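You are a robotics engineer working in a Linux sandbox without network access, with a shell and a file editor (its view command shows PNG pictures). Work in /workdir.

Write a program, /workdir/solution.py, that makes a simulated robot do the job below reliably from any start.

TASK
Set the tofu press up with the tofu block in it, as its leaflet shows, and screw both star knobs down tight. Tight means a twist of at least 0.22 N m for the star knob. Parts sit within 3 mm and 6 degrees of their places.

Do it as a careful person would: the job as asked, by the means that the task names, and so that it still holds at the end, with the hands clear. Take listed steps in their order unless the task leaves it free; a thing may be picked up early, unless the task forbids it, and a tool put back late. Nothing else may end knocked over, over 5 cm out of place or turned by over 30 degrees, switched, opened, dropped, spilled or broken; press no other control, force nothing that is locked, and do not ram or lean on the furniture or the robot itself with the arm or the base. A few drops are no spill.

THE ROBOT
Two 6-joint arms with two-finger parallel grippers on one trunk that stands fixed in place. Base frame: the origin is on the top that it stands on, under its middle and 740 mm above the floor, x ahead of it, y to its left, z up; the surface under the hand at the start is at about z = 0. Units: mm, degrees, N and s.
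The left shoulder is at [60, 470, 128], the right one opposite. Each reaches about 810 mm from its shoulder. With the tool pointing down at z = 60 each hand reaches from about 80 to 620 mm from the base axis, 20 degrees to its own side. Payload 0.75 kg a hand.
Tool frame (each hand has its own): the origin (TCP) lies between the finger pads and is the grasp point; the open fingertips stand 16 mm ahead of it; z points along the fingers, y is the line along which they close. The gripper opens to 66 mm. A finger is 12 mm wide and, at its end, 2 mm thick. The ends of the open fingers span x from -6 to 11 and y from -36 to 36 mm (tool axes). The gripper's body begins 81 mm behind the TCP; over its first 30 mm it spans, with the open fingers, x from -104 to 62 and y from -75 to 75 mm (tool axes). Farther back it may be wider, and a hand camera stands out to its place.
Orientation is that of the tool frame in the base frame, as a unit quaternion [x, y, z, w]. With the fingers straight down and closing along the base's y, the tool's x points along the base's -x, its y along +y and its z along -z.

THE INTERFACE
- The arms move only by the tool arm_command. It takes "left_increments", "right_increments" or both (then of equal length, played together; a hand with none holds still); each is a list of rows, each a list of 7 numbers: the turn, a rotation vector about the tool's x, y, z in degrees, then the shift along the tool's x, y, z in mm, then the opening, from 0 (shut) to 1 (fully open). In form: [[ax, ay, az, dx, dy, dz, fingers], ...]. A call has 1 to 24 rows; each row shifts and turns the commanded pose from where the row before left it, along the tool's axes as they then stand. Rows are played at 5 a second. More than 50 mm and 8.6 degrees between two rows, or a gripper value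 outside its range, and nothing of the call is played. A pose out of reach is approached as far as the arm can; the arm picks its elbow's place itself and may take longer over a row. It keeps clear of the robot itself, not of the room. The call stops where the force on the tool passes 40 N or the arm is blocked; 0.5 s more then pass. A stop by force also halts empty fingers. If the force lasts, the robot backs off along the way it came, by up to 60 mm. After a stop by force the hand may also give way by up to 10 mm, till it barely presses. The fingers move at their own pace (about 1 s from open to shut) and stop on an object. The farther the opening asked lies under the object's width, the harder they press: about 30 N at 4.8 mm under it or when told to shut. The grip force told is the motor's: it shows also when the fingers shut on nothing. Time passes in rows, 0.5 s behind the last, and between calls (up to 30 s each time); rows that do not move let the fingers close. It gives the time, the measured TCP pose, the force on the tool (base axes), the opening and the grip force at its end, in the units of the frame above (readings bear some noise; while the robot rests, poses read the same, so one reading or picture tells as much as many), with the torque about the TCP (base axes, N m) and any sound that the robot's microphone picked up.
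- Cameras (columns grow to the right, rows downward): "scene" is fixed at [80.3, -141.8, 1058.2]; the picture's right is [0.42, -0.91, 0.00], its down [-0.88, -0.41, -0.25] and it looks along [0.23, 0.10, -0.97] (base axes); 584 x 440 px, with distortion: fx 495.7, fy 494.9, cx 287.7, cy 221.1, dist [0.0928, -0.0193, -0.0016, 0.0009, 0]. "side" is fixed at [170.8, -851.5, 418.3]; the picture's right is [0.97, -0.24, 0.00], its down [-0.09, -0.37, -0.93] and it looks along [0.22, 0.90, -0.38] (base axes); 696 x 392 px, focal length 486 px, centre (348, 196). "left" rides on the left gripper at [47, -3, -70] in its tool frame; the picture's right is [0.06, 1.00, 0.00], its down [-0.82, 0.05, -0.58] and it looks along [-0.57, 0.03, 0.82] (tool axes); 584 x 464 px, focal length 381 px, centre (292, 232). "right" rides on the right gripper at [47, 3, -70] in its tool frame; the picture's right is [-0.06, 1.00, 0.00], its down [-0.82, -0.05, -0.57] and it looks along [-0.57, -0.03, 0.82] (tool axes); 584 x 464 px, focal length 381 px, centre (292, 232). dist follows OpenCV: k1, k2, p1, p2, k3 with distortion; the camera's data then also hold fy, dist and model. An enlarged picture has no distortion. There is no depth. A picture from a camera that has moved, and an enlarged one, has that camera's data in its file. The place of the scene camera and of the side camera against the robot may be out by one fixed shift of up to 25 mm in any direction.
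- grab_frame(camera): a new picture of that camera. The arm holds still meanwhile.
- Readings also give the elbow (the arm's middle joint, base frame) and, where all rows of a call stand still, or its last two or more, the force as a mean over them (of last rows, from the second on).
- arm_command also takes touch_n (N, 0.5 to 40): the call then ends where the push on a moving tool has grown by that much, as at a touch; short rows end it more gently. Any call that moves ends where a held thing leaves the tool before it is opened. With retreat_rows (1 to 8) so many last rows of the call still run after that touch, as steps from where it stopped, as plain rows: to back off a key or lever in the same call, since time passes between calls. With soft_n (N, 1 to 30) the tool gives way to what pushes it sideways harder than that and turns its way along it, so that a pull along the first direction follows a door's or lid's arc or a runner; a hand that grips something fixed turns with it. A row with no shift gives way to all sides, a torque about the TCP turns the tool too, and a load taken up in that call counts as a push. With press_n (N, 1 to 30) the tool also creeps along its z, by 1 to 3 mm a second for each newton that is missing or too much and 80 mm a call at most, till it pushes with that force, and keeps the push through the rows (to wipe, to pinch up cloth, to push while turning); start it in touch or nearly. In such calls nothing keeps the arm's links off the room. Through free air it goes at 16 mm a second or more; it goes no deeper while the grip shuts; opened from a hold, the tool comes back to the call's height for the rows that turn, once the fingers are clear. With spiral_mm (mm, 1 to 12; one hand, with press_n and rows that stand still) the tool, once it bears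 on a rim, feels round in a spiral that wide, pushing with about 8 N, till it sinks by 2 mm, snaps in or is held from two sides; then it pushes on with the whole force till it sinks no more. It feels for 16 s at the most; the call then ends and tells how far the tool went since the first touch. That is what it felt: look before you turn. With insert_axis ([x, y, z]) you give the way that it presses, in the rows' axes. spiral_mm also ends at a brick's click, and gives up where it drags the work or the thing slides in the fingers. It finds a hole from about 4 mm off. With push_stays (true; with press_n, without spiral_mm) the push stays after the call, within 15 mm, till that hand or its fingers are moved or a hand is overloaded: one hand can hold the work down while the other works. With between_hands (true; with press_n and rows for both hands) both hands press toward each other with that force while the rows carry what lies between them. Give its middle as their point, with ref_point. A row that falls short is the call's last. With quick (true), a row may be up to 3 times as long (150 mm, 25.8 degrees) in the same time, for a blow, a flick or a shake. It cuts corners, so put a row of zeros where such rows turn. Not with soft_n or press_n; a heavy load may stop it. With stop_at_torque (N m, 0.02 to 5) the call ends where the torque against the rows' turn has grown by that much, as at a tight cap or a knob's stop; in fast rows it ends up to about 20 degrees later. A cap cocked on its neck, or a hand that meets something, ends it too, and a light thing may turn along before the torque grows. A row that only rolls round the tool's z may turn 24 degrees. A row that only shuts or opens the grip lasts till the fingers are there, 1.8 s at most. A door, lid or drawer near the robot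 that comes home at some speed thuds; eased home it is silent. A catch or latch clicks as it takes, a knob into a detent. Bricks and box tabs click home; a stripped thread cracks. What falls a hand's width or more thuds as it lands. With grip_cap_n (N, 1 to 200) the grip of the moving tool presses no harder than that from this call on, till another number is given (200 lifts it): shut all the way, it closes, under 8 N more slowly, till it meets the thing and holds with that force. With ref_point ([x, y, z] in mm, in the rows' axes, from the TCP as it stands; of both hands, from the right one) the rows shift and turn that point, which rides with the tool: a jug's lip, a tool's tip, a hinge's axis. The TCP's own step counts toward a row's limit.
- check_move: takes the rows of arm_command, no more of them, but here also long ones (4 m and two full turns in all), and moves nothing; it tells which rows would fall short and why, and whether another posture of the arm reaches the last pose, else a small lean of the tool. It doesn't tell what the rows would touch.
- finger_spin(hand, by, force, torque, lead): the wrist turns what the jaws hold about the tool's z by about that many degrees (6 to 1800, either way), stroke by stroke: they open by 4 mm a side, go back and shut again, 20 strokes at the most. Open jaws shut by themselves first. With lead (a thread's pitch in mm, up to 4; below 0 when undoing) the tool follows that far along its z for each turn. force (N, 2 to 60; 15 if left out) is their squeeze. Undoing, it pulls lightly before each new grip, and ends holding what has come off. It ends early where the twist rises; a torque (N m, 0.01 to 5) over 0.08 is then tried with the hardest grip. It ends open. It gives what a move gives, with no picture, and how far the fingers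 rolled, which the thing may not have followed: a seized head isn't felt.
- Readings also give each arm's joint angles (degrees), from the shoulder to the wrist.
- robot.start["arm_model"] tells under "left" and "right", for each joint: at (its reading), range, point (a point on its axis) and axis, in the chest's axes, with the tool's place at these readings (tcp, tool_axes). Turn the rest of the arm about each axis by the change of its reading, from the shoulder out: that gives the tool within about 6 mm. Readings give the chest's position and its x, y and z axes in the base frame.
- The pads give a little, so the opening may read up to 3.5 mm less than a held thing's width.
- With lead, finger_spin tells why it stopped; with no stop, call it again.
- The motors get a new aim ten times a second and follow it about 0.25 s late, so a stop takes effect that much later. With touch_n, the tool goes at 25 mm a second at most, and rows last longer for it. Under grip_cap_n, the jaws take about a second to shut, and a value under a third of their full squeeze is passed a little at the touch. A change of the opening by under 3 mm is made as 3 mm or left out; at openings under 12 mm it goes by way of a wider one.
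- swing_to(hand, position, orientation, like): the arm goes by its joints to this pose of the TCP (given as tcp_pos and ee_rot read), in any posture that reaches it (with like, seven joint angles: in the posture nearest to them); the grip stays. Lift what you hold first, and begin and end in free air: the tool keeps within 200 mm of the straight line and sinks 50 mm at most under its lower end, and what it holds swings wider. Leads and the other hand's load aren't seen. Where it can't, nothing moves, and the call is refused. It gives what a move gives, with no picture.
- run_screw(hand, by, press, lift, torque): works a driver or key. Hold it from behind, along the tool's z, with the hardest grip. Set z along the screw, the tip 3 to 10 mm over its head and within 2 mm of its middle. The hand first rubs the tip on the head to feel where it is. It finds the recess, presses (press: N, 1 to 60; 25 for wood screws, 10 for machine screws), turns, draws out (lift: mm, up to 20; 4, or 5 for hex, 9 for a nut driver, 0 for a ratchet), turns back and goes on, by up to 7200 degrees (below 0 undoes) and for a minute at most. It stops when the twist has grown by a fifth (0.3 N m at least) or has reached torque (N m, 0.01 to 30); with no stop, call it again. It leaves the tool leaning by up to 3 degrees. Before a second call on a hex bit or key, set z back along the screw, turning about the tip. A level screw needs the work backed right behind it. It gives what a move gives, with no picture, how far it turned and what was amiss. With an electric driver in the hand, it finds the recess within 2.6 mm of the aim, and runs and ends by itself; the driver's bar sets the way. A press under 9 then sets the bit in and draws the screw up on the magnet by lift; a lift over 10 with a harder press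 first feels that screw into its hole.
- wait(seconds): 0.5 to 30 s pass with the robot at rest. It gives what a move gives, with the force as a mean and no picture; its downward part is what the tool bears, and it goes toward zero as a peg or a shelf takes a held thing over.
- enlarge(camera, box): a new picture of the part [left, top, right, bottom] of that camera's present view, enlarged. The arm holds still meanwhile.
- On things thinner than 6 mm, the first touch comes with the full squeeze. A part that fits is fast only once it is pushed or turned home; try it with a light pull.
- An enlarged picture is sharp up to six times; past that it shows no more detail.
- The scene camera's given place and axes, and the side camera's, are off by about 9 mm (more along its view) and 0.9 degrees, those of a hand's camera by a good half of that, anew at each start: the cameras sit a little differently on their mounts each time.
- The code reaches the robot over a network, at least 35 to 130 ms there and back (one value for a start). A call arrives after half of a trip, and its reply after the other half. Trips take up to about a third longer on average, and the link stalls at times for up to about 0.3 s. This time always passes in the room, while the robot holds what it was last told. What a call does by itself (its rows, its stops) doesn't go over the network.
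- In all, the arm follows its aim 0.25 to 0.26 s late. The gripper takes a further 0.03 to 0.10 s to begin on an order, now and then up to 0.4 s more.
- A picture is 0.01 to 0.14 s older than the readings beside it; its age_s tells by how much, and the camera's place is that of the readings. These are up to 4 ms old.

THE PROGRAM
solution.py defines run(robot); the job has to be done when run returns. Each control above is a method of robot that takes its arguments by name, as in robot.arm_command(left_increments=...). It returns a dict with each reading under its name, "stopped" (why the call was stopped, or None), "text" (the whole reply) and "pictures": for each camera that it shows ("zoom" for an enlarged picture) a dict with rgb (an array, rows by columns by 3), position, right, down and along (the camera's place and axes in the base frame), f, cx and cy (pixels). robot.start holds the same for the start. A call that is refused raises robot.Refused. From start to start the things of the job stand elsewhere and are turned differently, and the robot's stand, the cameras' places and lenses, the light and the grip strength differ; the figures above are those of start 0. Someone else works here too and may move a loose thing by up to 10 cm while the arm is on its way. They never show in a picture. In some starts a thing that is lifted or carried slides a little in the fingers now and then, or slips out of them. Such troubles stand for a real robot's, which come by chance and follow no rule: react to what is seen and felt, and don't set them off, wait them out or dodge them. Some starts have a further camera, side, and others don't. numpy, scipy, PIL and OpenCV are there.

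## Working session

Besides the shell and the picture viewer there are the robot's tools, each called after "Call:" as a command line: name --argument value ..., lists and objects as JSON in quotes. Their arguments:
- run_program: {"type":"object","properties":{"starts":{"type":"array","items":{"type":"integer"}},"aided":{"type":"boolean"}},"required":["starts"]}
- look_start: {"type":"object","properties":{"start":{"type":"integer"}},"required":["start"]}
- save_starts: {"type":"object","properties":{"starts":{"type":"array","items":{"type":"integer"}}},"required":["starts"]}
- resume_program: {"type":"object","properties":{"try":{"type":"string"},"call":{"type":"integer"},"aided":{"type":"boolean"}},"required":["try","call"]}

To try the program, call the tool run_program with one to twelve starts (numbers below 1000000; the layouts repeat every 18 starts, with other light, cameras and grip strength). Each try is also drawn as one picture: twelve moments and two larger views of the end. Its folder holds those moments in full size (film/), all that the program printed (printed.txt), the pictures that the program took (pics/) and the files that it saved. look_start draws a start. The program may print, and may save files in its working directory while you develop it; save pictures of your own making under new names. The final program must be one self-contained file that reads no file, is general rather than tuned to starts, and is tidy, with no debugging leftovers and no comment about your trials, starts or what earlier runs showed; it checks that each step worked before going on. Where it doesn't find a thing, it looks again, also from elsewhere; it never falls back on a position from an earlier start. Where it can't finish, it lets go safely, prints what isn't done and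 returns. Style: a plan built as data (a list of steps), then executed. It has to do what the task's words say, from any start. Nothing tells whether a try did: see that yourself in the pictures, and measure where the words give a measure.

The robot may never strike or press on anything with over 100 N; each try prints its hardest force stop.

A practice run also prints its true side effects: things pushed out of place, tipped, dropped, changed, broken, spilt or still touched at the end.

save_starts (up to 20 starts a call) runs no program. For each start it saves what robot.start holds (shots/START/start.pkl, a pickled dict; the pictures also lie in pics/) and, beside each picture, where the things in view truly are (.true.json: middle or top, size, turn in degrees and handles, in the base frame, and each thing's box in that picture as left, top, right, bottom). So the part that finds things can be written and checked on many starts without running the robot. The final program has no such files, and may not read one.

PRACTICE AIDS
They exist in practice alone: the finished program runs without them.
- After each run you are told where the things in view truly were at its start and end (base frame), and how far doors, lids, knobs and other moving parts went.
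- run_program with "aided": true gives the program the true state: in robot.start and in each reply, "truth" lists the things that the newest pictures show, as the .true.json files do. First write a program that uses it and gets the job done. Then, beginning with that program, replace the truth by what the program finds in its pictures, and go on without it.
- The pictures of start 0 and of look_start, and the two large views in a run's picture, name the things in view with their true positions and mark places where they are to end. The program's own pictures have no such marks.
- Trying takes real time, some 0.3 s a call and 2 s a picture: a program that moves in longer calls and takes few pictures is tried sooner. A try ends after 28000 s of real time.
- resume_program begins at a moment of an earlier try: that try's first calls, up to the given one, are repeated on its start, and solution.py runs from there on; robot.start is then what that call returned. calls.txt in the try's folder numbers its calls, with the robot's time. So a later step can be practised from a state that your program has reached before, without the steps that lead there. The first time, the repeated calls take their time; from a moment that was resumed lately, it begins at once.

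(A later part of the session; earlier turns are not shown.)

```bash
cd /workdir; cat src/i_job.py
```

```text
# ---------------------------------------------------------------- the job

Step = namedtuple("Step", "action words kind rod height")
BOARD_SEAT, KNOB_ON_TIP, KNOB_ON_SLEEVE = 73.6, 127.5, 121.0
THREAD_PITCH, NOTCH, KNOB_GAP = 1.25, 36 * DEG, 56
SNUG, TIGHT = 0.16, 0.42  # N m as the wrist reads them, which is with its own friction
ATTEMPTS = 5


class Job(Handler):
    def __init__(self, robot):
        super().__init__(robot)
        self.seated = {}

    def loose(self, kind):
        parts = [part for part in self.parts if part.kind is kind and part not in self.seated.values()]
        if not parts:
            raise Setback("no " + kind.name + " is in sight")
        return [part for part in parts if part.parent is self.base] or parts

    def seat_of(self, step):
        return self.base.pose @ flat(step.rod * ROD_AT, 0, z=step.height)

    def free_spots(self, part):
        """The board may also change hands lying crosswise on the tofu."""
        on_tofu = part.kind is BOARD and (TOFU.name, 0) in self.seated
        return itertools.chain([self.base.pose @ flat(0, 0, np.pi / 2, BOARD_SEAT)] * on_tofu, super().free_spots(part))

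    def error_of(self, part, step):
        """How far the part is from its seat: sideways and upward in mm, turned and tilted in degrees."""
        local = inverse(self.seat_of(step)) @ part.pose
        yaw = 0.0 if part.kind.round else abs(wrap(yaw_of(local), np.pi))
        return norm(local[:2, 3]), local[2, 3], yaw / DEG, tilt_of(local) / DEG

    def post_watch(self, arm):
        """The cameras that can tell where the held part is over the press: the other hand's helps with large parts."""
        other, part = self.other(arm), arm.held
        pose = None if part.kind.round else self.vantage(other, [part, self.base], part.pose[:3, 3] - Z * 25)
        if pose is None:
            return [arm] if part.kind.round else [self.scene, arm]
        self.travel(other, pose, within=12)
        return [other, arm]

    def landmarks(self):
        return [self.base] + [part for part in self.seated.values() if part.kind is BOARD]

    def sight(self, arm, cameras, rods=()):
        """Measures the press, the ends of these rods and the held part."""
        wholes, results = {camera: self.view(camera) for camera in cameras}, []
        for board in self.landmarks()[1:]:
            board.loosen(spread(0.1, 0.1, 0.2, 0.3))
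        for camera, whole in wholes.items():
            results += [self.observe(part, whole, least=0.45) for part in self.landmarks() if self.shows(part, whole)]
            if rods:
                points = apply(self.base.pose, [(rod * ROD_AT, 0, z) for rod in rods for z in (ROD_TOP, ROD_TOP - 50)])
                view = self.close_up(camera, whole, points, 30)
                results += [self.observe(self.base, view)] if self.shows(self.base, view) else []
        if results and not any(results):
            raise Setback("the base is not where it was")
        if arm.held:
            self.check_load(arm, wholes)

    def confirm(self, arm, part, step):
        """Looks whether the part has its place in the press."""
        seat = self.seat_of(step)
        local = inverse(seat) @ part.pose
        start = flat(0, 0, yaw_of(local)) if part.kind.round else flat(*local[:2, 3], yaw_of(local))
        part.put(seat @ start, spread(1.0, 1.5, 0.7 if part.kind.round else 2, 1.5), self.base)
        self.base.loosen(spread(0, 0.3, 0.7, 0))
        if not part.kind.round:
            self.park(self.other(arm))
            self.inspect(arm, self.base, bearing(arm.shoulder, seat[:3, 3]))
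        whole = self.view(arm)
        if part.kind.round:
            self.observe(self.base, whole, least=0.45)
        seen = self.observe(part, self.close_up(arm, whole, part.outline_points(), 30), near=spread(3, 3, 5, 4))
        aside, above, turned, tilted = self.error_of(part, step)
        self.note("CONFIRM", part.name, seen, np.array([aside, above, turned, tilted]))
        if not seen or aside > 2.3 or abs(above) > 2.3 or turned > 4 or tilted > 4:
            raise Setback("the " + part.name + " does not sit right")
        self.seated[step.kind.name, step.rod] = part

    def lay(self, step):
        """Sets the pan, the grid or the tofu down in the press."""
        below = max([BASE_TOP + 5] + [part.local[2, 3] + part.kind.height for part in self.seated.values()])
        rise = below - step.height + 16
        arm = self.fetch(self.loose(step.kind), self.seat_of(step), rise)
        part, goal = arm.held, self.bring(arm, lambda: self.seat_of(step), rise)
        cameras = self.post_watch(arm)
        self.sight(arm, cameras)
        self.settle(arm, shifted(goal(), Z * (rise - 9)), within=1.5, rounds=5)
        self.sight(arm, cameras)
        self.steer(arm, goal, [height for height in (28, 20, 12, 6, 3) if height < rise - 12])
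        self.touch_down(arm, goal)
        self.leave(arm, arm.grip.width + 10)
        self.confirm(arm, part, step)

    def thread(self, step):
        """Slides the board, a collar or a sleeve down the rods, or sets a knob on its rod."""
        travel = ROD_TOP - step.height
        arm = self.fetch(self.loose(step.kind), self.seat_of(step), travel + 12)
        part, goal = arm.held, self.bring(arm, lambda: self.seat_of(step), travel + 12)
        rods = [step.rod] if step.rod else [1, -1]
        cameras = self.post_watch(arm)
        self.sight(arm, cameras, rods)
        for _ in range(4):
            self.settle(arm, shifted(goal(), Z * (travel + 9)), within=1.5, rounds=4)
            self.sight(arm, cameras, rods)
            self.steer(arm, goal, [travel + 5])
            self.settle(arm, shifted(goal(), Z * (travel + 2.5)), within=0.9, rounds=6)
            self.note("  over", step_between(shifted(goal(), Z * travel), arm.pose) / [DEG, DEG, DEG, 1, 1, 1])
            self.lower(arm, goal, travel - 6)
            self.note("  then", np.array(self.error_of(part, step)), arm.force)
            if self.error_of(part, step)[1] > travel - 3:
                reply = self.play(arm, [self.row(arm)] * 3, press_n=4, spiral_mm=4,
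                                  insert_axis=[float(v) for v in -arm.pose[2, :3]])
                self.note("  felt", reply["text"].split("\n")[-1][:200], arm.force)
            self.base.loosen(spread(0, 0.2, 0.5, 0))
            self.sight(arm, cameras, rods)
            self.note("  now", np.array(self.error_of(part, step)))
            if self.error_of(part, step)[1] < travel - 3:
                break
            self.rise(arm, 12)
        else:
            raise Setback("the " + part.name + " does not go on")
        self.steer(arm, goal, np.arange(self.error_of(part, step)[1] - 7, 3, -7))
        if part.kind is not KNOB:
            self.settle(arm, shifted(goal(), Z * 3), within=1.0, rounds=6)
        self.lower(arm, goal, 2 if part.kind is COLLAR else -1.5)
        self.note("  slid", np.array(self.error_of(part, step)), arm.force)
        self.leave(arm, arm.grip.width + 12)
        self.confirm(arm, part, step)

    # ---- screwing

    def best_stroke(self, knob):
        """The easiest long clockwise turn of the knob, as (hold at its start, angle)."""
        options = []
        for arm, lean in itertools.product(self.arms, range(0, 31, 6)):
            holds = [Hold(0, arm, grip, tool_in_part(grip, lean * DEG)) for grip in KNOB.grips[::-1]]
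            postures = [Posture(arm.shoulder, knob.pose @ hold.local) for hold in holds]
            free = [posture.strain() < 0.97 and self.room(arm, posture.tool, 54, [knob], alone=True) > 8 for posture in postures]
            for first, count in itertools.product(range(10), range(1, 7)):
                way = np.arange(first, first + count + 1) % 10
                if all(free[k] for k in way) and np.all(np.diff([postures[k].roll for k in way]) > 0):
                    strain = max(postures[k].strain() for k in way)
                    options.append((lean / 12 + 6 / count + strain ** 4, holds[first], count * NOTCH))
        if not options:
            raise Setback("no hand can turn the star knob")
        return cheapest(options)[1:]

    def wind(self, arm, axis, angle, lead=0.0, **options):
        """Turns the tool clockwise about the upright line through a point, sinking by lead for each turn."""
        count = int(abs(angle) / (7.5 * DEG)) + 1
        poses = [shifted(turned_about(arm.pose, -Z * a, axis), -Z * lead * a / (2 * np.pi))
                 for a in np.linspace(0, angle, count + 1)[1:]]
        return self.follow(arm, poses, **options)

    def track_knob(self, arm, knob):
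        """Measures the knob on its rod, and with it where the press now stands."""
        whole = self.view(arm)
        for part in self.landmarks():
            part.loosen(spread(0, 0.5, 1.0, 0) if part is self.base else spread(0.2, 0.2, 0.3, 0.7))
            if self.shows(part, whole):
                self.observe(part, whole, least=0.45)
        if not self.observe(knob, self.close_up(arm, whole, knob.outline_points(), 30), near=spread(1, 12, 2, 2)):
            raise Setback("the star knob is not where it was")

    def stroke(self, arm, knob, grip, angle):
        """Grips the knob and turns it once; gives the angle turned and the twist that it took at the end."""
        self.set_fingers(arm, 0)
        start, axis = arm.pose, knob.pose[:3, 3]
        if abs(arm.gap - grip.width + 2.5) > 3:
            self.set_fingers(arm, KNOB_GAP)
            raise Setback("the fingers missed the star knob")
        reply = self.wind(arm, axis, angle, THREAD_PITCH, stop_at_torque=SNUG)
        log = [round(arm.twist, 2)]
        for _ in range(40 if reply["stopped"] or -arm.twist > SNUG else 0):
            if -arm.twist > TIGHT:
                break
            reply = self.wind(arm, axis, 2 * DEG)
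            log.append((round(wrap(yaw_of(start) - yaw_of(arm.pose) - angle / 2) / DEG + angle / 2 / DEG, 1), round(arm.twist, 2), reply.get("sound") or ""))
        turned, twist = wrap(yaw_of(start) - yaw_of(arm.pose) - angle / 2) + angle / 2, -arm.twist
        self.note("  turned", round(turned / DEG), log, "F", arm.force, "z", round(knob.local[2, 3], 1), "base", self.base.pose[:2, 3], round(yaw_of(self.base.pose) / DEG, 1), self.heights())
        if twist > SNUG:
            self.wind(arm, axis, -5 * DEG)
        self.set_fingers(arm, KNOB_GAP)
        return turned, twist

    def screw(self, step):
        """Turns the knob down to the step's height, or until it is tight."""
        knob = self.seated[KNOB.name, step.rod]
        hold, angle = self.best_stroke(knob)
        self.note("stroke", hold.arm.name, angle / DEG, "lean", -np.arcsin(hold.local[2, 0]) / DEG)
        arm, facing = hold.arm, yaw_of(knob.local)

        def goal():
            spin = facing + wrap(yaw_of(knob.local) - facing, NOTCH)
            return frame(self.base.pose[:3, :3] @ turn(Z * spin), knob.pose[:3, 3]) @ hold.local

        self.park(self.other(arm))
        self.travel(arm, shifted(goal(), Z * 35))
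        self.track_knob(arm, knob)
        self.set_fingers(arm, KNOB_GAP)
        self.steer(arm, goal, (20, 10, 3))
        for _ in range(int(14 * 2 * np.pi / angle)):
            self.track_knob(arm, knob)
            if knob.local[2, 3] < step.height:
                break
            self.settle(arm, goal(), within=1.0, rounds=5)
            turned, twist = self.stroke(arm, knob, hold.grip, angle)
            local = flat(step.rod * ROD_AT, 0, yaw_of(knob.local) - turned, knob.local[2, 3] - THREAD_PITCH * turned / (2 * np.pi))
            knob.put(self.base.pose @ local, spread(0.7, 5, 0.3, 0.7), self.base)
            if twist > TIGHT:
                break
            self.wind(arm, knob.pose[:3, 3], wrap(yaw_of(arm.pose) - yaw_of(goal()) + turned) - turned)
        else:
            raise Setback("the star knob does not get tight")
        self.leave(arm, KNOB_GAP)

    # ---- carrying the plan out

    def clear_hands(self):
        for arm in sorted(self.arms, key=lambda arm: arm.held is not None):
            if not arm.held and arm.pose[2, 3] < 200:
                self.rise(arm, 40)
            self.clear_press(arm)
            if arm.held:
                self.unload(arm)
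            self.set_fingers(arm, FULL_GAP, grip_cap_n=NO_CAP)
            self.park(arm)

    def recover(self):
        """Frees the hands, takes them out of sight and looks afresh at all that is not yet in the press."""
        self.clear_hands()
        self.review([part for part in self.parts if part is not self.leaflet and part.parent is not self.base])

    def carry_out(self, step):
        for attempt in range(ATTEMPTS):
            try:
                if attempt:
                    self.recover()
                step.action(self, step)
                return True
            except Setback as setback:
                self.note("Setback:", setback)
        return False


PLAN = [
    Step(Job.lay, "put the drip pan into the frame", PAN, 0, 20),
    Step(Job.lay, "put the draining grid into the pan", GRID, 0, 23.6),
    Step(Job.lay, "put the tofu on the grid", TOFU, 0, 31.6),
    Step(Job.thread, "put the pressing board on the rods", BOARD, 0, BOARD_SEAT),
    Step(Job.thread, "put a steel collar on the first rod", COLLAR, 1, 87.6),
    Step(Job.thread, "put a steel collar on the second rod", COLLAR, -1, 87.6),
    Step(Job.thread, "put a spacer sleeve on the first rod", SLEEVE, 1, 95.6),
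    Step(Job.thread, "put a spacer sleeve on the second rod", SLEEVE, -1, 95.6),
    Step(Job.thread, "put a star knob on the first rod", KNOB, 1, KNOB_ON_TIP),
    Step(Job.screw, "run the first knob down to its sleeve", KNOB, 1, KNOB_ON_SLEEVE),
    Step(Job.thread, "put a star knob on the second rod", KNOB, -1, KNOB_ON_TIP),
    Step(Job.screw, "run the second knob down to its sleeve", KNOB, -1, KNOB_ON_SLEEVE),
    Step(Job.screw, "screw the first knob tight", KNOB, 1, 0),
    Step(Job.screw, "screw the second knob tight", KNOB, -1, 0),
    Step(Job.screw, "try the first knob again", KNOB, 1, 0),
    Step(Job.screw, "try the second knob again", KNOB, -1, 0),
]
```

```bash
cd /workdir; cat src/a_geometry.py src/b_shapes.py src/d_parts.py
```

```text
import functools
import itertools
from collections import namedtuple

import cv2
import numpy as np
from scipy.spatial import ConvexHull
from scipy.spatial.transform import Rotation

X, Y, Z = np.eye(3)
DEG = np.pi / 180


# ---------------------------------------------------------------- geometry

def unit(v):
    v = np.asarray(v, float)
    return v / np.maximum(np.linalg.norm(v, axis=-1, keepdims=True), 1e-9)


def norm(v):
    return float(np.linalg.norm(v))


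def turn(vector):
    """Rotation matrix of a rotation vector in radians."""
    return Rotation.from_rotvec(vector).as_matrix()


def turn_of(matrix):
    return Rotation.from_matrix(matrix).as_rotvec()


def frame(rot=None, pos=(0, 0, 0)):
    out = np.eye(4)
    if rot is not None:
        out[:3, :3] = rot
    out[:3, 3] = pos
    return out


def flat(x, y, yaw=0.0, z=0.0):
    return frame(turn(Z * yaw), (x, y, z))


def inverse(pose):
    return frame(pose[:3, :3].T, -pose[:3, :3].T @ pose[:3, 3])


def apply(pose, points):
    return np.asarray(points, float) @ pose[:3, :3].T + pose[:3, 3]


def moved(pose, step):
    """The pose turned about its own origin by step[:3] and shifted by step[3:], in world axes."""
    return frame(turn(step[:3]) @ pose[:3, :3], pose[:3, 3] + step[3:])


def step_between(start, end):
    return np.r_[turn_of(end[:3, :3] @ start[:3, :3].T), end[:3, 3] - start[:3, 3]]


def shifted(pose, shift):
    return frame(pose[:3, :3], pose[:3, 3] + shift)


def turned_about(pose, vector, point):
    rot = turn(vector)
    return frame(rot, point - rot @ point) @ pose


def lever(arm):
    """Carries a step (turn, shift) from one point of a rigid thing to the point that lies arm farther."""
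    out = np.eye(6)
    out[3:, :3] = np.cross(np.eye(3), arm).T
    return out


def yaw_of(pose):
    return float(np.arctan2(pose[1, 0], pose[0, 0]))


def tilt_of(pose):
    return float(np.arccos(np.clip(pose[2, 2], -1, 1)))


def wrap(angle, period=2 * np.pi):
    return (angle + period / 2) % period - period / 2


def heading(angle):
    return np.array([np.cos(angle), np.sin(angle), 0.0])


def bearing(start, end):
    return float(np.arctan2(end[1] - start[1], end[0] - start[0]))


def pointing_down(facing, lean=0.0):
    """Axes of a tool whose camera looks toward the heading facing, and whose fingers lean that way."""
    return turn(Z * facing) @ np.diag([-1.0, 1, -1]) @ turn(-Y * lean)


def spread(tilt, yaw, across, height):
    """Covariance of a pose from its standard deviations in degrees and mm."""
    return np.diag(np.square([tilt * DEG, tilt * DEG, yaw * DEG, across, across, height]) + 1e-12)




def cheapest(options, default=None):
    return min(options, key=lambda option: option[0], default=default)
# ---------------------------------------------------------------- shapes

ANY, WOOD, GREEN, BRIGHT, DARK = range(5)


class Shape:
    """A rigid thing as points along its rounded edges, and as convex solids that hide and block."""

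    def __init__(self):
        self.rows = np.zeros((0, 16))
        self.solids, self.corners = [], np.zeros((0, 3))

    def cloud(self):
        """Points on the surface, about 5 mm apart along the edges, for finding clearances."""
        points = np.vstack([self.rows[:, :3] + self.rows[:, 12:13] * unit(self.rows[:, 6:9] + self.rows[:, 9:12]),
                            self.corners])
        return points[np.unique(np.round(points / 5), axis=0, return_index=True)[1]]

    def bounds(self):
        return self.cloud.min(0), self.cloud.max(0)

    def edge(self, points, tangent, face_a, face_b, radius, look, spacing, crease=True):
        rows = np.zeros((len(points), 16))
        rows[:, 0:3], rows[:, 3:6], rows[:, 6:9], rows[:, 9:12] = points, tangent, face_a, face_b
        rows[:, 12:] = radius, look, spacing, crease
        self.rows = np.vstack([self.rows, rows])

    def line(self, start, end, face_a, face_b, radius, look, crease=True, spacing=1.5, weight=1.0):
        start, end = np.asarray(start, float), np.asarray(end, float)
        count = int(norm(end - start) / spacing)
        if count:
            along = (np.arange(count)[:, None] + 0.5) / count
            self.edge(start + along * (end - start), unit(end - start), face_a, face_b, radius, look,
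                      spacing * weight, crease)

    def rim(self, points, normals, z, up, radius, look, spacing, crease=True):
        """A level edge along an outline; up is 1 where the level face looks up, -1 where it looks down."""
        self.edge(points - radius * normals + Z * (z - up * radius), np.cross(Z, normals), Z * up, normals,
                  radius, look, spacing, crease)

    def block(self, size, z0, z1, corner=0.0, bevel=0.0, at=(0, 0), look=ANY, edges="tbv", hollow=False, solid=True):
        """An upright block with rounded corners; edges picks its top, bottom and vertical ones."""
        half = np.array([size[0] / 2 - corner, size[1] / 2 - corner, 0])
        middle = np.array([at[0], at[1], 0.0])
        spacing = 1.5 if half.any() else 0.6
        points, normals = [], []
        for k in range(4):
            out, onward = heading(k * np.pi / 2), heading((k + 1) * np.pi / 2)
            pivot = middle + half * (out + onward)
            length = 2 * abs(half @ onward)
            for s in np.arange(2.0, length - 1.9, spacing):
                points.append(pivot + corner * out - s * onward)
                normals.append(out)
            count = int(corner * np.pi / 2 / spacing) if corner > 2.5 else 0
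            for a in (k + (np.arange(count) + 0.5) / max(count, 1)) * np.pi / 2:
                points.append(pivot + corner * heading(a))
                normals.append(heading(a))
            if "v" in edges:
                self.line(pivot + Z * (z0 + bevel + 0.5), pivot + Z * (z1 - bevel - 0.5), out, onward, corner, look,
                          crease=corner < 2.5, spacing=spacing)
        points, normals = np.array(points), np.array(normals) * (-1 if hollow else 1)
        if "t" in edges:
            self.rim(points, normals, z1, 1, bevel, look, spacing)
        if "b" in edges:
            self.rim(points, normals, z0, -1, bevel, look, spacing)
        if solid and not hollow:
            self.solid(size, z0, z1, corner, 0.3 * bevel + 0.15, at)

    def lathe(self, profile, at=(0, 0), look=ANY, spacing=0.5):
        """A turned surface through (radius, z) points, listed with the material on the left."""
        profile, middle = np.array(profile, float), np.array([at[0], at[1], 0.0])
        faces = unit(np.diff(profile, axis=0))[:, ::-1] * [1, -1]
        for (radius, z), before, after in zip(profile[1:-1], faces[:-1], faces[1:]):
            count = int(2 * np.pi * radius / spacing)
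            out = np.array([heading(a) for a in np.arange(count) * 2 * np.pi / count])
            self.edge(middle + radius * out + z * Z, np.cross(Z, out), before[0] * out + before[1] * Z,
                      after[0] * out + after[1] * Z, 0, look, spacing)
        for (radius, z0), (_, z1), face in zip(profile[:-1], profile[1:], faces):
            for k in range(4 if face[0] > 0.999 else 0):
                self.line(middle + Z * (z0 + 0.3), middle + Z * (z1 - 0.3), heading(k * np.pi / 2),
                          heading((k + 1) * np.pi / 2), radius, look, crease=False, spacing=spacing)

    def solid(self, size, z0, z1, corner=0.0, inset=0.15, at=(0, 0)):
        count = 4 if corner < 0.3 else 8 if corner < 0.4 * min(size) else 24
        sides = np.array([heading(a) for a in np.arange(count) * 2 * np.pi / count])
        reach = np.abs(sides[:, :2]) @ (np.array(size) / 2 - corner) + corner + sides[:, :2] @ np.array(at, float)
        self.solids.append((np.vstack([sides, Z, -Z]), np.r_[reach, z1, -z0] - inset))

    def hull(self, points):
        planes = np.unique(ConvexHull(points).equations.round(4), axis=0)
        self.solids.append((planes[:, :3], -planes[:, 3]))
        self.corners = np.vstack([self.corners, points])

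    def box(self, xs, ys, zs):
        self.hull(list(itertools.product(xs, ys, zs)))

    def distance(self, points, within):
        """A lower bound of the least distance from the points, or within where that is less."""
        low, high = self.bounds
        points = points[np.all((points > low - within - 3) & (points < high + within + 3), axis=1)]
        if not len(points):
            return within
        return min([within] + [float((points @ normals.T - reach).max(1).min()) for normals, reach in self.solids])


def hidden(points, eye, solids):
    """Which of the points cannot be seen from eye; all are given in the solids' frame."""
    out = np.zeros(len(points), bool)
    rays = eye - points
    for normals, reach in solids:
        room = reach - points @ normals.T
        rate = rays @ normals.T
        rate[np.abs(rate) < 1e-9] = 1e-9
        when = room / rate
        out |= np.where(rate < 0, when, 0).max(1).clip(0.002) < np.where(rate > 0, when, 1).min(1).clip(None, 1)
    return out




def clearance(body, other, within=30.0):
    there = inverse(other.pose) @ body.pose
    return min(other.shape.distance(apply(there, body.shape.cloud), within),
               body.shape.distance(apply(inverse(there), other.shape.cloud), within))
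# ---------------------------------------------------------------- the parts of the press (mm)

BASE_TOP, ROD_AT, ROD_TOP = 20.0, 90.0, 132.5


def base_shape():
    shape = Shape()
    shape.block((224, 140), 7.8, BASE_TOP, corner=2, bevel=2, look=WOOD)
    shape.block((221.5, 137), 0, 7.8, corner=0.5, bevel=0.5, edges="b")
    shape.block((153, 117), BASE_TOP, BASE_TOP + 5, corner=0.4, bevel=0.4, edges="tb", solid=False)
    shape.block((143, 107), BASE_TOP, BASE_TOP + 5, bevel=0.4, edges="tb", hollow=True)
    for side in (1, -1):
        shape.solid((153, 5), BASE_TOP, BASE_TOP + 5, inset=0.3, at=(0, side * 56))
        shape.solid((5, 117), BASE_TOP, BASE_TOP + 5, inset=0.3, at=(side * 74, 0))
        at = (side * ROD_AT, 0)
        shape.lathe([(3.9, BASE_TOP), (3.9, ROD_TOP - 0.9), (3.0, ROD_TOP), (0, ROD_TOP)], at)
        shape.solid((8, 8), BASE_TOP, ROD_TOP - 0.5, 4, 0.3, at)
    return shape


def pan_shape():
    shape = Shape()
    shape.block((140, 104), 0, 22, corner=8, bevel=0.8, look=BRIGHT, edges="t", solid=False)
    shape.block((140, 104), 0, 22, corner=8, bevel=4, look=BRIGHT, edges="bv", solid=False)
    shape.block((134, 98), 0, 22, corner=5, bevel=0.8, edges="t", hollow=True)
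    shape.solid((140, 104), 0, 3, 8, 1.4)
    for side in (1, -1):
        shape.solid((128, 3), 2, 22, inset=0.5, at=(0, side * 50.5))
        shape.solid((3, 92), 2, 22, inset=0.5, at=(side * 68.5, 0))
    return shape


def grid_shape():
    shape = Shape()
    shape.block((128, 88), 0, 8, corner=0.8, bevel=0.8, look=GREEN)
    for side in (1, -1):
        shape.block((4.5, 32), 7, 38, corner=1.5, bevel=1.5, at=(side * 56.6, 0), look=GREEN, edges="tv")
        for gap in range(-3, 4):
            y = gap * 11.44 + side * 2.5
            shape.line((-53, y, 7.2), (53, y, 7.2), Z, -side * Y, 0.8, ANY, weight=0.3)
    return shape


def tofu_shape(width=56.0):
    shape = Shape()
    shape.block((98, width), 0, 42, corner=2.4, bevel=2.4, look=BRIGHT)
    return shape


def board_shape():
    shape = Shape()
    shape.block((216, 80), 0, 14, look=WOOD)
    shape.block((80, 18), 13, 34, corner=2.5, bevel=2.5, edges="tv")
    for side in (1, -1):
        shape.lathe([(9, 14), (5, 14), (5, 0)], (side * ROD_AT, 0))
    return shape


def ring_shape(diameter, height):
    shape, outer = Shape(), diameter / 2
    shape.lathe([(4.5, 0), (outer - 0.6, 0), (outer, 0.6), (outer, height - 0.6), (outer - 0.6, height),
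                 (5.1, height), (4.5, height - 0.6), (4.5, 0)])
    shape.solid((diameter, diameter), 0, height - 0.4, outer, 0.3)
    return shape


def knob_shape():
    shape, angles = Shape(), np.arange(240) * np.pi / 120
    outline = np.array([(17.85 + 2.15 * np.cos(5 * a)) * heading(a) for a in angles])
    normals = np.cross(unit(np.roll(outline, -1, 0) - np.roll(outline, 1, 0)), Z)
    shape.rim(outline, normals, 21.4, 1, 1.8, DARK, 0.5)
    shape.rim(outline, normals, 12, -1, 1.8, DARK, 0.5)
    shape.lathe([(0, 0), (9.85, 0), (9.85, 12)], look=DARK)
    shape.solid((31, 31), 12, 21.4, 15.5, 0.7)
    shape.solid((19.7, 19.7), 0, 12, 9.85, 0.3)
    for lobe in range(5):
        shape.solid((12, 12), 12, 21.4, 6, 0.7, 14 * heading(lobe * 72 * DEG)[:2])
    return shape




def leaflet_shape():
    """The leaning leaflet; its origin is the middle of its lower edge and x points away from the robot."""
    shape, up = Shape(), unit([134, 0, 265])
    front = np.cross(up, Y)
    shape.line((0, -210, 1), (0, 210, 1), front, -up, 0, BRIGHT, spacing=6)
    for side in (1, -1):
        shape.line((0, side * 210, 0), (134, side * 210, 265), unit(front + side * Y * 0.1), unit(side * Y * 0.1 - front), 0,
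                   BRIGHT, spacing=6)
    shape.hull([(x, y, z) for x, z in ((0, 0), (134, 267), (145, 267), (200, 0)) for y in (-212, 212)])
    return shape


def column_shape(*tiers):
    """A part of the robot's stand, from (diameter, height) pairs."""
    shape = Shape()
    for diameter, height in tiers:
        shape.block((diameter, diameter), 0, height, corner=diameter / 2, edges="t")
    return shape


Grip = namedtuple("Grip", "tip facing width cost")
Sign = namedtuple("Sign", "look level outline angles cell area", defaults=[((-80, -620), (740, 660))])
Kind = namedtuple("Kind", "name shape height round sign grips spare foot", defaults=((), 0, 0))


def grips(tips, facings, width, cost=0.0):
    """Ways to grip: where the fingertips go, which way the camera faces, how wide the part is there."""
    return [Grip(np.array(tip, float), facing * DEG, width, cost) for tip in tips for facing in facings]


AROUND = range(0, 360, 30)
HALF_TURN = np.arange(0, 180, 5) * DEG
LOWER_EDGE = np.array([((0, y), (-1, 0)) for y in range(-208, 209, 2)]
                      + [((x, k * 210), (0, k)) for x in range(2, 22) for k in (1, -1)], float).swapaxes(0, 1)
PAN_RIM = np.concatenate([oblong(132, 96), oblong(142, 106) * [[[1]], [[-1]]]], axis=1)
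HOLE = Sign(ANY, 16, circle(4.5), [0.0], 1.2)

LEAFLET = Kind("leaflet", leaflet_shape(), 265, False,
               Sign(BRIGHT, 0, LOWER_EDGE, np.arange(-20, 21, 2) * DEG, 3, ((300, -450), (610, 550))))
BASE = Kind("base", base_shape(), ROD_TOP, False, Sign(WOOD, 15, oblong(226, 142), HALF_TURN, 3))
PAN = Kind("drip pan", pan_shape(), 22, False, Sign(ANY, 22, PAN_RIM, np.arange(0, 180, 3) * DEG, 2),
           grips([(-38, 50.5, 8.5), (-38, -50.5, 8.5)], [0], 3) + grips([(38, 50.5, 8.5), (38, -50.5, 8.5)], [180], 3)
           + grips([(0, 50.5, 8.5), (0, -50.5, 8.5)], (0, 180), 3, 3.0), spare=22)
GRID = Kind("draining grid", grid_shape(), 38, False, Sign(GREEN, 7, oblong(129, 89), HALF_TURN, 3),
            grips([(56.6, 0, 19)], [180], 32) + grips([(-56.6, 0, 19)], [0], 32)
            + grips([(56.6, 0, 21), (-56.6, 0, 21)], (90, 270), 4.5, 2.0), spare=20)
TOFU = Kind("tofu block", tofu_shape(), 42, False, Sign(BRIGHT, 44, oblong(98, 56), HALF_TURN, 3),
            grips([(0, 0, 15)], (0, 180), 56) + grips([(6, 0, 15), (-6, 0, 15)], (0, 180), 56, 1.5),
            spare=10, foot=4)
BOARD = Kind("pressing board", board_shape(), 34, False, Sign(WOOD, 8, oblong(218, 83), HALF_TURN, 3),
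             grips([(0, 0, 17)], (0, 180), 18) + grips([(15, 0, 17), (-15, 0, 17)], (0, 180), 18, 1.0), spare=22)
COLLAR = Kind("steel collar", ring_shape(30, 8), 8, True, HOLE._replace(level=8), grips([(0, 0, 1.0)], AROUND, 30), 16)
SLEEVE = Kind("spacer sleeve", ring_shape(20, 24), 24, True, HOLE._replace(level=24), grips([(0, 0, 7)], AROUND, 20), 18)
KNOB = Kind("star knob", knob_shape(), 21.4, True, Sign(DARK, 17, circle(18.5), [0.0], 2),
            grips([(0, 0, 8)], range(0, 360, 36), 38.8), 16)
INVENTORY = [LEAFLET, BASE, BOARD, PAN, GRID, TOFU, KNOB, KNOB, COLLAR, COLLAR, SLEEVE, SLEEVE]


# ---------------------------------------------------------------- the gripper (tool frame, mm)

FULL_GAP, FINGERTIP = 66.0, 16.0


def finger_outline(gap):
    """The edges of both fingers that the hand's own camera sees against the room."""
    shape, eye = Shape(), np.array([47.0, 0, -70])
    edges = [((7.9, 2.8, 14.4), (16.0, 18.3, -24), X), ((-1.0, -0.07, 15.9), (5.0, 0.08, 16.2), Z),
             ((-2.85, 0.15, 14.4), (-16.2, 3.74, -24), -Y)]
    for side, (start, end, outward) in itertools.product((1, -1), edges):
        start, end = ((np.array(p) + Y * gap / 2) * [1, side, 1] for p in (start, end))
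        sight = unit(eye - start)
        normal = unit(np.cross(end - start, sight))
        normal *= np.sign(normal @ (outward * [1, side, 1]))
        shape.line(start, end, unit(normal + sight), unit(normal - sight), 0, DARK, spacing=0.3)
    return shape


@functools.lru_cache(None)
def finger_shape(gap, margin=0.0):
    shape = Shape()
    sections = ((FINGERTIP + margin, -3.5, 7.6, 2.2), (-24, -16.5, 17, 18.5), (-48, -27, 28, 23), (-78, -23, 23, 22))
    for side in (1, -1):
        shape.hull([(x, side * (y + gap / 2), z) for z, low, high, thick in sections
                    for x in (low - margin, high + margin) for y in (-margin, thick + margin)])
    return shape


@functools.lru_cache(None)
def hand_shape(gap):
    shape = Shape()
    shape.solids, shape.corners = list(finger_shape(gap).solids), finger_shape(gap).corners
    shape.box((-22, 22), (-76, 76), (-100, -76))
    shape.box((-32, 32), (-76, 76), (-104, -97))
    shape.box((20, 64), (-14, 14), (-97, -69))
    shape.box((-116, -20), (-23, 23), (-140, -94))
    shape.box((-36, 36), (-36, 36), (-235, -100))
    return shape
```

```bash
cd /workdir; cat src/e_belief.py src/f_rig.py
```

```text
# ---------------------------------------------------------------- what is known, and how surely

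class Belief:
    """One Kalman filter over the errors of the arms, the cameras and the parts, six numbers to a block."""

    SIZE = 6 * 21

    def __init__(self):
        self.cov, self.correctors = np.zeros((self.SIZE, self.SIZE)), []

    def claim(self, correct, cov):
        block = slice(6 * len(self.correctors), 6 * len(self.correctors) + 6)
        self.correctors.append(correct)
        self.cov[block, block] = cov
        return block

    def loosen(self, block, cov, keep=1.0):
        self.cov[block] *= keep
        self.cov[:, block] *= keep
        self.cov[block, block] += cov

    def update(self, jacobian, fit):
        gain = self.cov @ jacobian.T @ np.linalg.inv(fit.prior)
        change = gain @ step_between(fit.expected, fit.pose)
        self.cov += np.diag((0.04 * change) ** 2) - gain @ (fit.prior - fit.cov) @ gain.T
        self.cov = (self.cov + self.cov.T) / 2
        for correct, step in zip(self.correctors, change.reshape(-1, 6)):
            correct(step)


class Node:
    """A part or a camera whose pose is estimated. It rides on its parent, where it has one."""

    def __init__(self, belief, local, cov, parent=None, shape=None):
        self.belief, self.local, self.parent, self.shape = belief, local, parent, shape
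        self.block = belief.claim(self.correct, cov)

    @property
    def pose(self):
        return self.local if self.parent is None else self.parent.pose @ self.local

    def correct(self, step):
        self.local = moved(self.local, step)

    def parent_axes(self):
        return np.eye(6) if self.parent is None else np.kron(np.eye(2), self.parent.pose[:3, :3])

    def jacobian(self, at):
        """How the errors turn this node and shift the point of it that lies at the given place."""
        out = np.zeros((6, Belief.SIZE)) if self.parent is None else self.parent.jacobian(at)
        out[:, self.block] += lever(at - self.pose[:3, 3]) @ self.parent_axes()
        return out

    def put(self, pose, cov, parent=None):
        """Forgets what was known and starts from this pose; cov is given in world axes."""
        self.parent = parent
        self.local = pose if parent is None else inverse(parent.pose) @ pose
        self.belief.loosen(self.block, self.parent_axes().T @ cov @ self.parent_axes(), keep=0)

    def loosen(self, cov):
        self.belief.loosen(self.block, self.parent_axes().T @ cov @ self.parent_axes())

    def fit(self, views, others=(), near=None):
        """Matches the shape to views that one camera took from one place."""
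        eye, pose = views[0].eye, self.pose
        jacobian = self.jacobian(pose[:3, 3]) - eye.jacobian(pose[:3, 3])
        seen = np.vstack([Outline(view, self, others, 20).points for view in views])
        middle = seen.mean(0) if len(seen) else pose[:3, 3]
        sight = middle - eye.pose[:3, 3]
        noise = spread(0.12, 0.12, 0.08, 0.08)
        noise[3:, 3:] += np.outer(sight, sight) * 0.003 ** 2
        carry = lever(pose[:3, 3] - middle)
        prior = jacobian @ self.belief.cov @ jacobian.T + carry @ noise @ carry.T
        fit = Fit(self.shape, pose, prior, views, others, near=near)
        fit.accept = lambda: self.belief.update(jacobian, fit)
        return fit


class Part(Node):
    """One of the things of the job; found says whether its pose is known at all."""

    def __init__(self, belief, kind):
        super().__init__(belief, np.eye(4), np.zeros((6, 6)), shape=kind.shape)
        self.kind, self.name, self.found = kind, kind.name, False

    def outline_points(self):
        return apply(self.pose, self.shape.cloud)


class Posture:
    """Where an arm's joints lie when its tool has a given pose."""

    UPPER, FORE, HAND = 305.8, 300.0, 200.0

    def __init__(self, shoulder, tool):
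        self.shoulder, self.tool = shoulder, tool
        along = tool[:3, 2]
        self.wrist = tool[:3, 3] - self.HAND * along
        line = self.wrist - shoulder
        self.span, self.bearing = norm(line), float(np.arctan2(line[1], line[0]))
        sideways = heading(self.bearing + np.pi / 2)
        part = (self.UPPER ** 2 - self.FORE ** 2 + self.span ** 2) / (2 * self.span)
        rise = np.sqrt(max(self.UPPER ** 2 - part ** 2, 0))
        self.elbow = shoulder + (part * line + rise * np.cross(line, sideways)) / self.span
        fore = unit(self.wrist - self.elbow)
        hinge = unit(np.cross(fore, along))
        hinge = hinge if hinge @ sideways >= 0 else -hinge
        self.twist = float(np.arctan2(np.cross(sideways, hinge) @ fore, sideways @ hinge))
        self.pitch = float(np.arctan2(np.cross(fore, along) @ hinge, fore @ along))
        self.roll = float(np.arctan2(np.cross(hinge, tool[:3, 1]) @ along, hinge @ tool[:3, 1]))
        self.axes = np.array([Z, sideways, sideways, fore, hinge, along])
        self.points = np.array([shoulder, shoulder, self.elbow, self.wrist, self.wrist, self.wrist])

    def bent(self, angles):
        """The tool's pose with each joint turned by so much more."""
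        pose = self.tool
        for vector, point in zip((self.axes * angles[:, None])[::-1], self.points[::-1]):
            pose = turned_about(pose, vector, point)
        return pose

    def jacobian(self, at):
        return np.vstack([self.axes.T, np.cross(self.axes, at - self.points).T])

    def strain(self):
        """Under 1 where the joints have room to spare; grows toward their limits."""
        outward = (self.wrist - self.shoulder) @ heading(self.bearing)
        return max((self.span - 520) / 76, (260 - self.span) / 90, (170 - outward) / 90, abs(self.roll) / (165 * DEG),
                   abs(self.twist) / (80 * DEG), abs(self.pitch - 69 * DEG) / (52 * DEG), abs(self.bearing) / (135 * DEG))

    def links(self):
        """Points along the arm's links."""
        along = np.linspace(0, 1, 7)[:, None]
        return np.vstack([self.shoulder + along * (self.elbow - self.shoulder), self.elbow + along * (self.wrist - self.elbow),
                          self.wrist + along[:5] * (self.tool[:3, 3] - self.wrist)])


class Arm:
    """An arm whose joints truly stand off their readings, by a fixed offset and a slack that changes as it moves."""

    OFFSET = np.diag(np.square([1.3, 1.0, 2.5, 2.5, 2.5, 2.5]) * DEG ** 2)
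    SLACK = np.diag(np.square([0.07, 0.07, 0.1, 0.15, 0.2, 0.15]) * DEG ** 2)

    def __init__(self, belief, name, start):
        self.belief, self.name = belief, name
        self.side = 1 if name == "left" else -1
        self.shoulder = np.array(start["chest position"], float) + start["arm_model"][name]["point"][1]
        self.offset, self.slack, self.read = np.zeros(6), np.zeros(6), None
        self.offset_block = belief.claim(lambda step: self.correct(step, 0), self.OFFSET)
        self.slack_block = belief.claim(lambda step: self.correct(0, step), self.SLACK)
        self.note(start)
        mount = inverse(self.read) @ camera_pose(start["pictures"][name])
        self.camera = Node(belief, mount, spread(0.45, 0.45, 4.5, 4.5), self)
        picture = start["pictures"][name]
        self.optics = (float(picture["f"]), np.array([picture["cx"], picture["cy"]]), 2 * np.array([picture["cx"], picture["cy"]]))
        self.fingers = Node(belief, np.eye(4), spread(0.3, 0.3, 0.5, 0.5), self, finger_outline(FULL_GAP))
        self.opening, self.held, self.grip, self.held_gap = FULL_GAP, None, None, 0.0

    def correct(self, offset, slack):
        self.offset, self.slack = self.offset + offset, self.slack + slack
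        self.pose = Posture(self.shoulder, self.read).bent(self.offset + self.slack)
        self.posture = Posture(self.shoulder, self.pose)

    def jacobian(self, at):
        out = np.zeros((6, Belief.SIZE))
        out[:, self.offset_block] = out[:, self.slack_block] = self.posture.jacobian(at)
        return out

    def note(self, reply):
        read = frame(Rotation.from_quat(reply[self.name + "_ee_rot"]).as_matrix(), reply[self.name + "_tcp_pos"])
        step = np.zeros(6) if self.read is None else step_between(self.read, read)
        keep = np.exp(-norm(step[3:]) / 350 - norm(step[:3]) / (80 * DEG))
        self.belief.loosen(self.slack_block, (1 - keep ** 2) * self.SLACK, keep)
        self.read, self.gap = read, float(reply[self.name + "_finger_gap"])
        self.force = np.array(reply[self.name + "_contact_force"], float)
        self.twist = float(np.array(reply[self.name + "_ft_torque"]) @ read[:3, 2])
        self.correct(0, (keep - 1) * self.slack)

    def release(self):
        """Ends the hold, and gives the part that was held."""
        part, self.held = self.held, None
        part.put(part.pose, spread(0.7, 1.5, 1.5, 1.0))
        part.shape = part.kind.shape
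        return part

    def reading_for(self, pose):
        """What the tool reads when it truly has this pose."""
        return Posture(self.shoulder, pose).bent(-self.offset - self.slack)


# ---------------------------------------------------------------- moving and looking

WALL_BEHIND_LEAFLET = 205.0
BEARING = 9.0  # N upward on the tool: clearly more than the joints' friction shows


class Setback(Exception):
    """A step did not work out and may be tried again."""


class Rig:
    """The robot with its two arms and its cameras, and the things that stand in their way."""

    def __init__(self, robot):
        self.robot, self.belief = robot, Belief()
        self.arms = [Arm(self.belief, name, robot.start) for name in ("left", "right")]
        self.scene = Node(self.belief, camera_pose(robot.start["pictures"]["scene"]), spread(1.0, 1.0, 12, 14))
        self.inventory = [Part(self.belief, kind) for kind in INVENTORY]
        self.leaflet, self.base = self.inventory[:2]
        self.fixtures = [Body(column_shape((108, 50), (84, 110)), np.eye(4)),
                         Body(column_shape((56, 700)), frame(turn(-Y * 17 * DEG), Z * 100))]
        self.fixtures += [Body(column_shape((216, 14), (135, 90)), flat(*arm.shoulder[:2])) for arm in self.arms]

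    @property
    def parts(self):
        return [part for part in self.inventory if part.found and (self.base.found or part.parent is not self.base)]

    def other(self, arm):
        return self.arms[arm is self.arms[0]]

    def call(self, control, **arguments):
        reply = getattr(self.robot, control)(**arguments)
        for arm in self.arms:
            arm.note(reply)
        return reply

    def play(self, arm, rows, **options):
        for first in range(0, len(rows), 24):
            reply = self.call("arm_command", **{arm.name + "_increments": rows[first:first + 24]}, **options)
            if arm.held and (arm.gap < max(0.8, arm.held_gap - 4) or "left the tool" in (reply["stopped"] or "")):
                self.note("  LOST", arm.held.name, arm.pose[:3, 3], arm.gap, reply["stopped"], reply.get("sound"))
                part = arm.release()
                part.found = False
                raise Setback("the " + part.name + " slipped out of the fingers")
            if reply["stopped"]:
                break
        return reply

    def row(self, arm, start=np.eye(4), end=np.eye(4)):
        step = inverse(start) @ end
        return [*map(float, turn_of(step[:3, :3]) / DEG), *map(float, step[:3, 3]), arm.opening / FULL_GAP]

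    def follow(self, arm, poses, stride=35.0, **options):
        """Moves the tool through true poses, in rows of at most stride mm."""
        rows, last = [], arm.read
        for goal in map(arm.reading_for, poses):
            start, step = last, step_between(last, goal)
            count = int(max(norm(step[3:]) / stride, norm(step[:3]) / (8 * DEG))) + 1
            for k in range(1, count + 1):
                now = moved(start, step * k / count)
                rows.append(self.row(arm, last, now))
                last = now
        return self.play(arm, rows, **options)

    def settle(self, arm, goal, within=1.0, rounds=8):
        """Works off what sag and friction leave between the tool and its goal, unless the tool bears on something."""
        for gain in [1.0] + [0.7] * (rounds - 1):
            step = step_between(arm.pose, goal)
            if arm.force[2] > BEARING or (norm(step[3:5]) < within and abs(step[5]) < within + 1
                                          and norm(step[:3]) < (0.3 + 0.4 * within) * DEG):
                break
            self.follow(arm, [moved(arm.pose, gain * step)], stride=10)

    def set_fingers(self, arm, gap, **options):
        arm.opening = float(np.clip(gap, 0, FULL_GAP))
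        return self.play(arm, [self.row(arm)] * 3, **options)

    # ---- looking

    def view(self, camera, box=None):
        """A picture from the scene camera or from an arm's, whole or of a part of it."""
        name, eye = ("scene", camera) if camera is self.scene else (camera.name, camera.camera)
        if box is None:
            return View(self.robot.grab_frame(camera=name)["pictures"][name], eye)
        return View(self.robot.enlarge(camera=name, box=box)["pictures"]["zoom"], eye)

    def close_up(self, camera, whole, points, margin=25):
        """An enlarged picture of the points, or the whole one where that gains little."""
        pixels = whole.project(points)
        pixels = pixels[whole.inside(pixels, -30)]
        if not len(pixels):
            return whole
        low, high = (pixels.min(0) - margin).clip(0), np.minimum(pixels.max(0) + margin, whole.size)
        share = max(((high - low) / whole.size).max(), 0.2)
        if share > 0.75:
            return whole
        size = np.round(share * whole.size)
        corner = ((low + high - size) / 2).clip(0, whole.size - size)
        return self.view(camera, [int(v) for v in (*corner, *(corner + size))])

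    def screens(self, part, eye):
        """Everything that may hide the part from this camera."""
        hands = [Body(finger_shape(round(arm.gap), 1.5) if eye is arm.camera else hand_shape(round(arm.gap)), arm.pose)
                 for arm in self.arms]
        return hands + [Body(p.shape, p.pose) for p in self.parts if p is not part]

    def shows(self, part, view):
        """Whether enough of the part should be in the view to measure it."""
        return len(Outline(view, part, self.screens(part, view.eye))) >= 25

    def observe(self, part, view, least=0.55, near=None):
        """Matches the part to the view and, where it agrees well enough, learns from it."""
        fit = part.fit([view], self.screens(part, view.eye), near)
        good = fit.share >= least and fit.count >= 15 and fit.surprise < 40
        self.trace(part, view, fit, good)
        if good:
            fit.accept()
        return good

    def doubt(self, part, eye):
        """How many mm the part may be off, as the camera sees it."""
        at = part.pose[:3, 3]
        jacobian = (part.jacobian(at) - eye.jacobian(at))[3:]
        return float(np.sqrt(np.trace(jacobian @ self.belief.cov @ jacobian.T)))

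    def look(self, camera, part, whole=None, least=0.55):
        """Measures the part in an enlarged picture; where its place is uncertain, in the whole picture first."""
        whole = whole or self.view(camera)
        doubt = self.doubt(part, whole.eye)
        if doubt > 7 and not self.observe(part, whole, least):
            return False
        return self.observe(part, self.close_up(camera, whole, part.outline_points(), 12 + 5 * min(doubt, 7)), least)

    def trace(self, part, view, fit, good):
        pass

    def note(self, *words):
        print(*words)

    def viewpoint(self, arm, target, facing, elevation, distance):
        """The tool pose from which the hand's camera sees the target a little beyond the fingertips."""
        rot = pointing_down(facing, 66 * DEG - elevation)
        eye = target - distance * (np.cos(elevation) * heading(facing) - np.sin(elevation) * Z)
        return frame(rot, eye - rot @ arm.camera.local[:3, 3])

    # ---- keeping clear

    def room(self, arm, pose, gap=None, ignore=(), load=None, alone=False):
        """How far the arm, and a load given in the tool frame, keep from everything with the tool at this pose."""
        hand = Body(hand_shape(round(arm.opening if gap is None else gap)), pose)
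        links = Posture(arm.shoulder, pose).links()
        movers = [hand] if load is None else [hand, Body(load.shape, pose @ load.pose)]
        least = min(30.0, apply(pose, hand.shape.cloud[hand.shape.cloud[:, 2] < 0])[:, 2].min())
        for thing in self.parts + self.fixtures:
            if thing is not arm.held and thing not in ignore:
                body = Body(thing.shape, thing.pose)
                least = min(least, *(clearance(mover, body) for mover in movers),
                            body.shape.distance(apply(inverse(body.pose), links[5:14]), 75) - 45)
        if self.leaflet.found:
            least = min(least, WALL_BEHIND_LEAFLET - apply(inverse(self.leaflet.pose) @ pose, hand.shape.cloud)[:, 0].max())
        if alone:
            return least
        other = self.other(arm)
        apart = np.linalg.norm(links[:, None] - other.posture.links(), axis=2).min()
        return min(least, apart - 110, clearance(hand, Body(hand_shape(round(other.gap)), other.pose), 45) - 15)

    def within_reach(self, arm, pose):
        """The pose, with the fingers leaning outward as far as is needed to reach it."""
        for _ in range(30):
            posture = Posture(arm.shoulder, pose)
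            if posture.span < 592 and posture.pitch < 116 * DEG:
                break
            pose = turned_about(pose, -posture.axes[1] * 2 * DEG, pose[:3, 3])
        return pose

    def sweep(self, arm, start, end, curved):
        """Poses from start to end along which the wrist rolls evenly, so that it stays off its stops."""
        first, last = Posture(arm.shoulder, start), Posture(arm.shoulder, end)
        a, b = start[:3, 3] - arm.shoulder, end[:3, 3] - arm.shoulder
        count = int(max(norm(b - a) / 30, abs(last.roll - first.roll) / (14 * DEG),
                        norm(end[:3, 2] - start[:3, 2]) / (7 * DEG))) + 1
        poses = []
        for share in np.arange(1, count) / count:
            point = a + share * (b - a)
            if curved:
                point[:2] = unit(point[:2]) * (norm(a[:2]) + share * (norm(b[:2]) - norm(a[:2])))
            along = unit(start[:3, 2] + share * (end[:3, 2] - start[:3, 2]))
            across = unit(np.cross(along, start[:3, 0]))
            pose = self.within_reach(arm, frame(np.column_stack([np.cross(across, along), across, along]), arm.shoulder + point))
            roll = first.roll + share * (last.roll - first.roll)
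            poses.append(pose @ frame(turn(Z * (roll - Posture(arm.shoulder, pose).roll))))
        return poses + [end]

    def route(self, arm, goal):
        """The lowest way up, across and down to the goal that keeps clear of everything."""
        start, load = arm.pose, arm.held and Body(arm.held.shape, arm.held.local)
        margin = min(22.0, *(self.room(arm, pose, load=load) - 2 for pose in (start, goal)))
        floor, best = max(start[2, 3], goal[2, 3]), (-np.inf, None)
        for height, curved in itertools.product((0, 130, 170, 205, 240, 290, 340), (False, True)):
            if 0 < height < floor + 10:
                continue
            corners = [start, *(self.within_reach(arm, shifted(p, Z * (height - p[2, 3]))) for p in (start, goal) if height), goal]
            poses = [p for a, b in zip(corners, corners[1:]) for p in self.sweep(arm, a, b, curved)]
            spare = np.inf
            for pose in poses[:-1]:
                away = min(norm(pose[:2, 3] - end[:2, 3]) for end in (start, goal))
                spare = min(spare, self.room(arm, pose, load=load) - min(22.0, margin + 0.4 * away),
                            100 * (1.08 - Posture(arm.shoulder, pose).strain()))
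                if spare < best[0]:
                    break
            if spare >= 0:
                return poses
            best = max(best, (spare, poses), key=lambda entry: entry[0])
        if best[0] < -14:
            self.note("NOWAY", best[0], start[:3, 3], goal[:3, 3], [(round(self.room(arm, p, load=load)), round(Posture(arm.shoulder, p).strain(), 2)) for p in best[1]])
            raise Setback("there is no clear way for the " + arm.name + " arm")
        return best[1]

    def travel(self, arm, goal, within=3.0):
        reply = self.follow(arm, self.route(arm, goal), stride=22.0 if arm.held else 40.0)
        if reply["stopped"]:
            raise Setback("the " + arm.name + " arm was stopped: " + reply["stopped"])
        self.settle(arm, goal, within)

    def rise(self, arm, height):
        self.follow(arm, [self.within_reach(arm, shifted(arm.pose, Z * height * k / 3)) for k in (1, 2, 3)], stride=10)

    def park(self, arm):
        pose = frame(pointing_down(arm.side * 16 * DEG), arm.shoulder + (170, arm.side * 50, 172))
        if norm(arm.pose[:3, 3] - pose[:3, 3]) > 40:
            self.travel(arm, pose, within=25)

    def viewpoints(self, arm, target, facing, swings, elevations, distances, room=20):
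        """The poses, out of those tried, from which the arm can freely look at the target."""
        for swing, elevation, distance in itertools.product(swings, elevations, distances):
            pose = self.viewpoint(arm, target, facing + swing * DEG, elevation * DEG, distance)
            if Posture(arm.shoulder, pose).strain() < 1 and self.room(arm, pose, FULL_GAP) > room:
                yield pose

    def vantage(self, arm, parts, target):
        """The pose from which the arm's camera would best measure all of these parts, if there is one."""
        options = []
        for pose in self.viewpoints(arm, target, bearing(arm.shoulder, target), range(-100, 101, 25), (22, 36, 50), (270, 340), 26):
            lens = Lens(Body(None, pose @ arm.camera.local), *arm.optics)
            hands = [Body(finger_shape(round(FULL_GAP), 1.5), pose), Body(hand_shape(round(self.other(arm).gap)), self.other(arm).pose)]
            blur = sum(Outline(lens, part, hands + [p for p in self.parts if p is not part], 12).blur(90) for part in parts)
            options.append((blur + 0.3 * max(0, Posture(arm.shoulder, pose).strain()) ** 4, pose))
        return cheapest(options, (0, None))[1]
```

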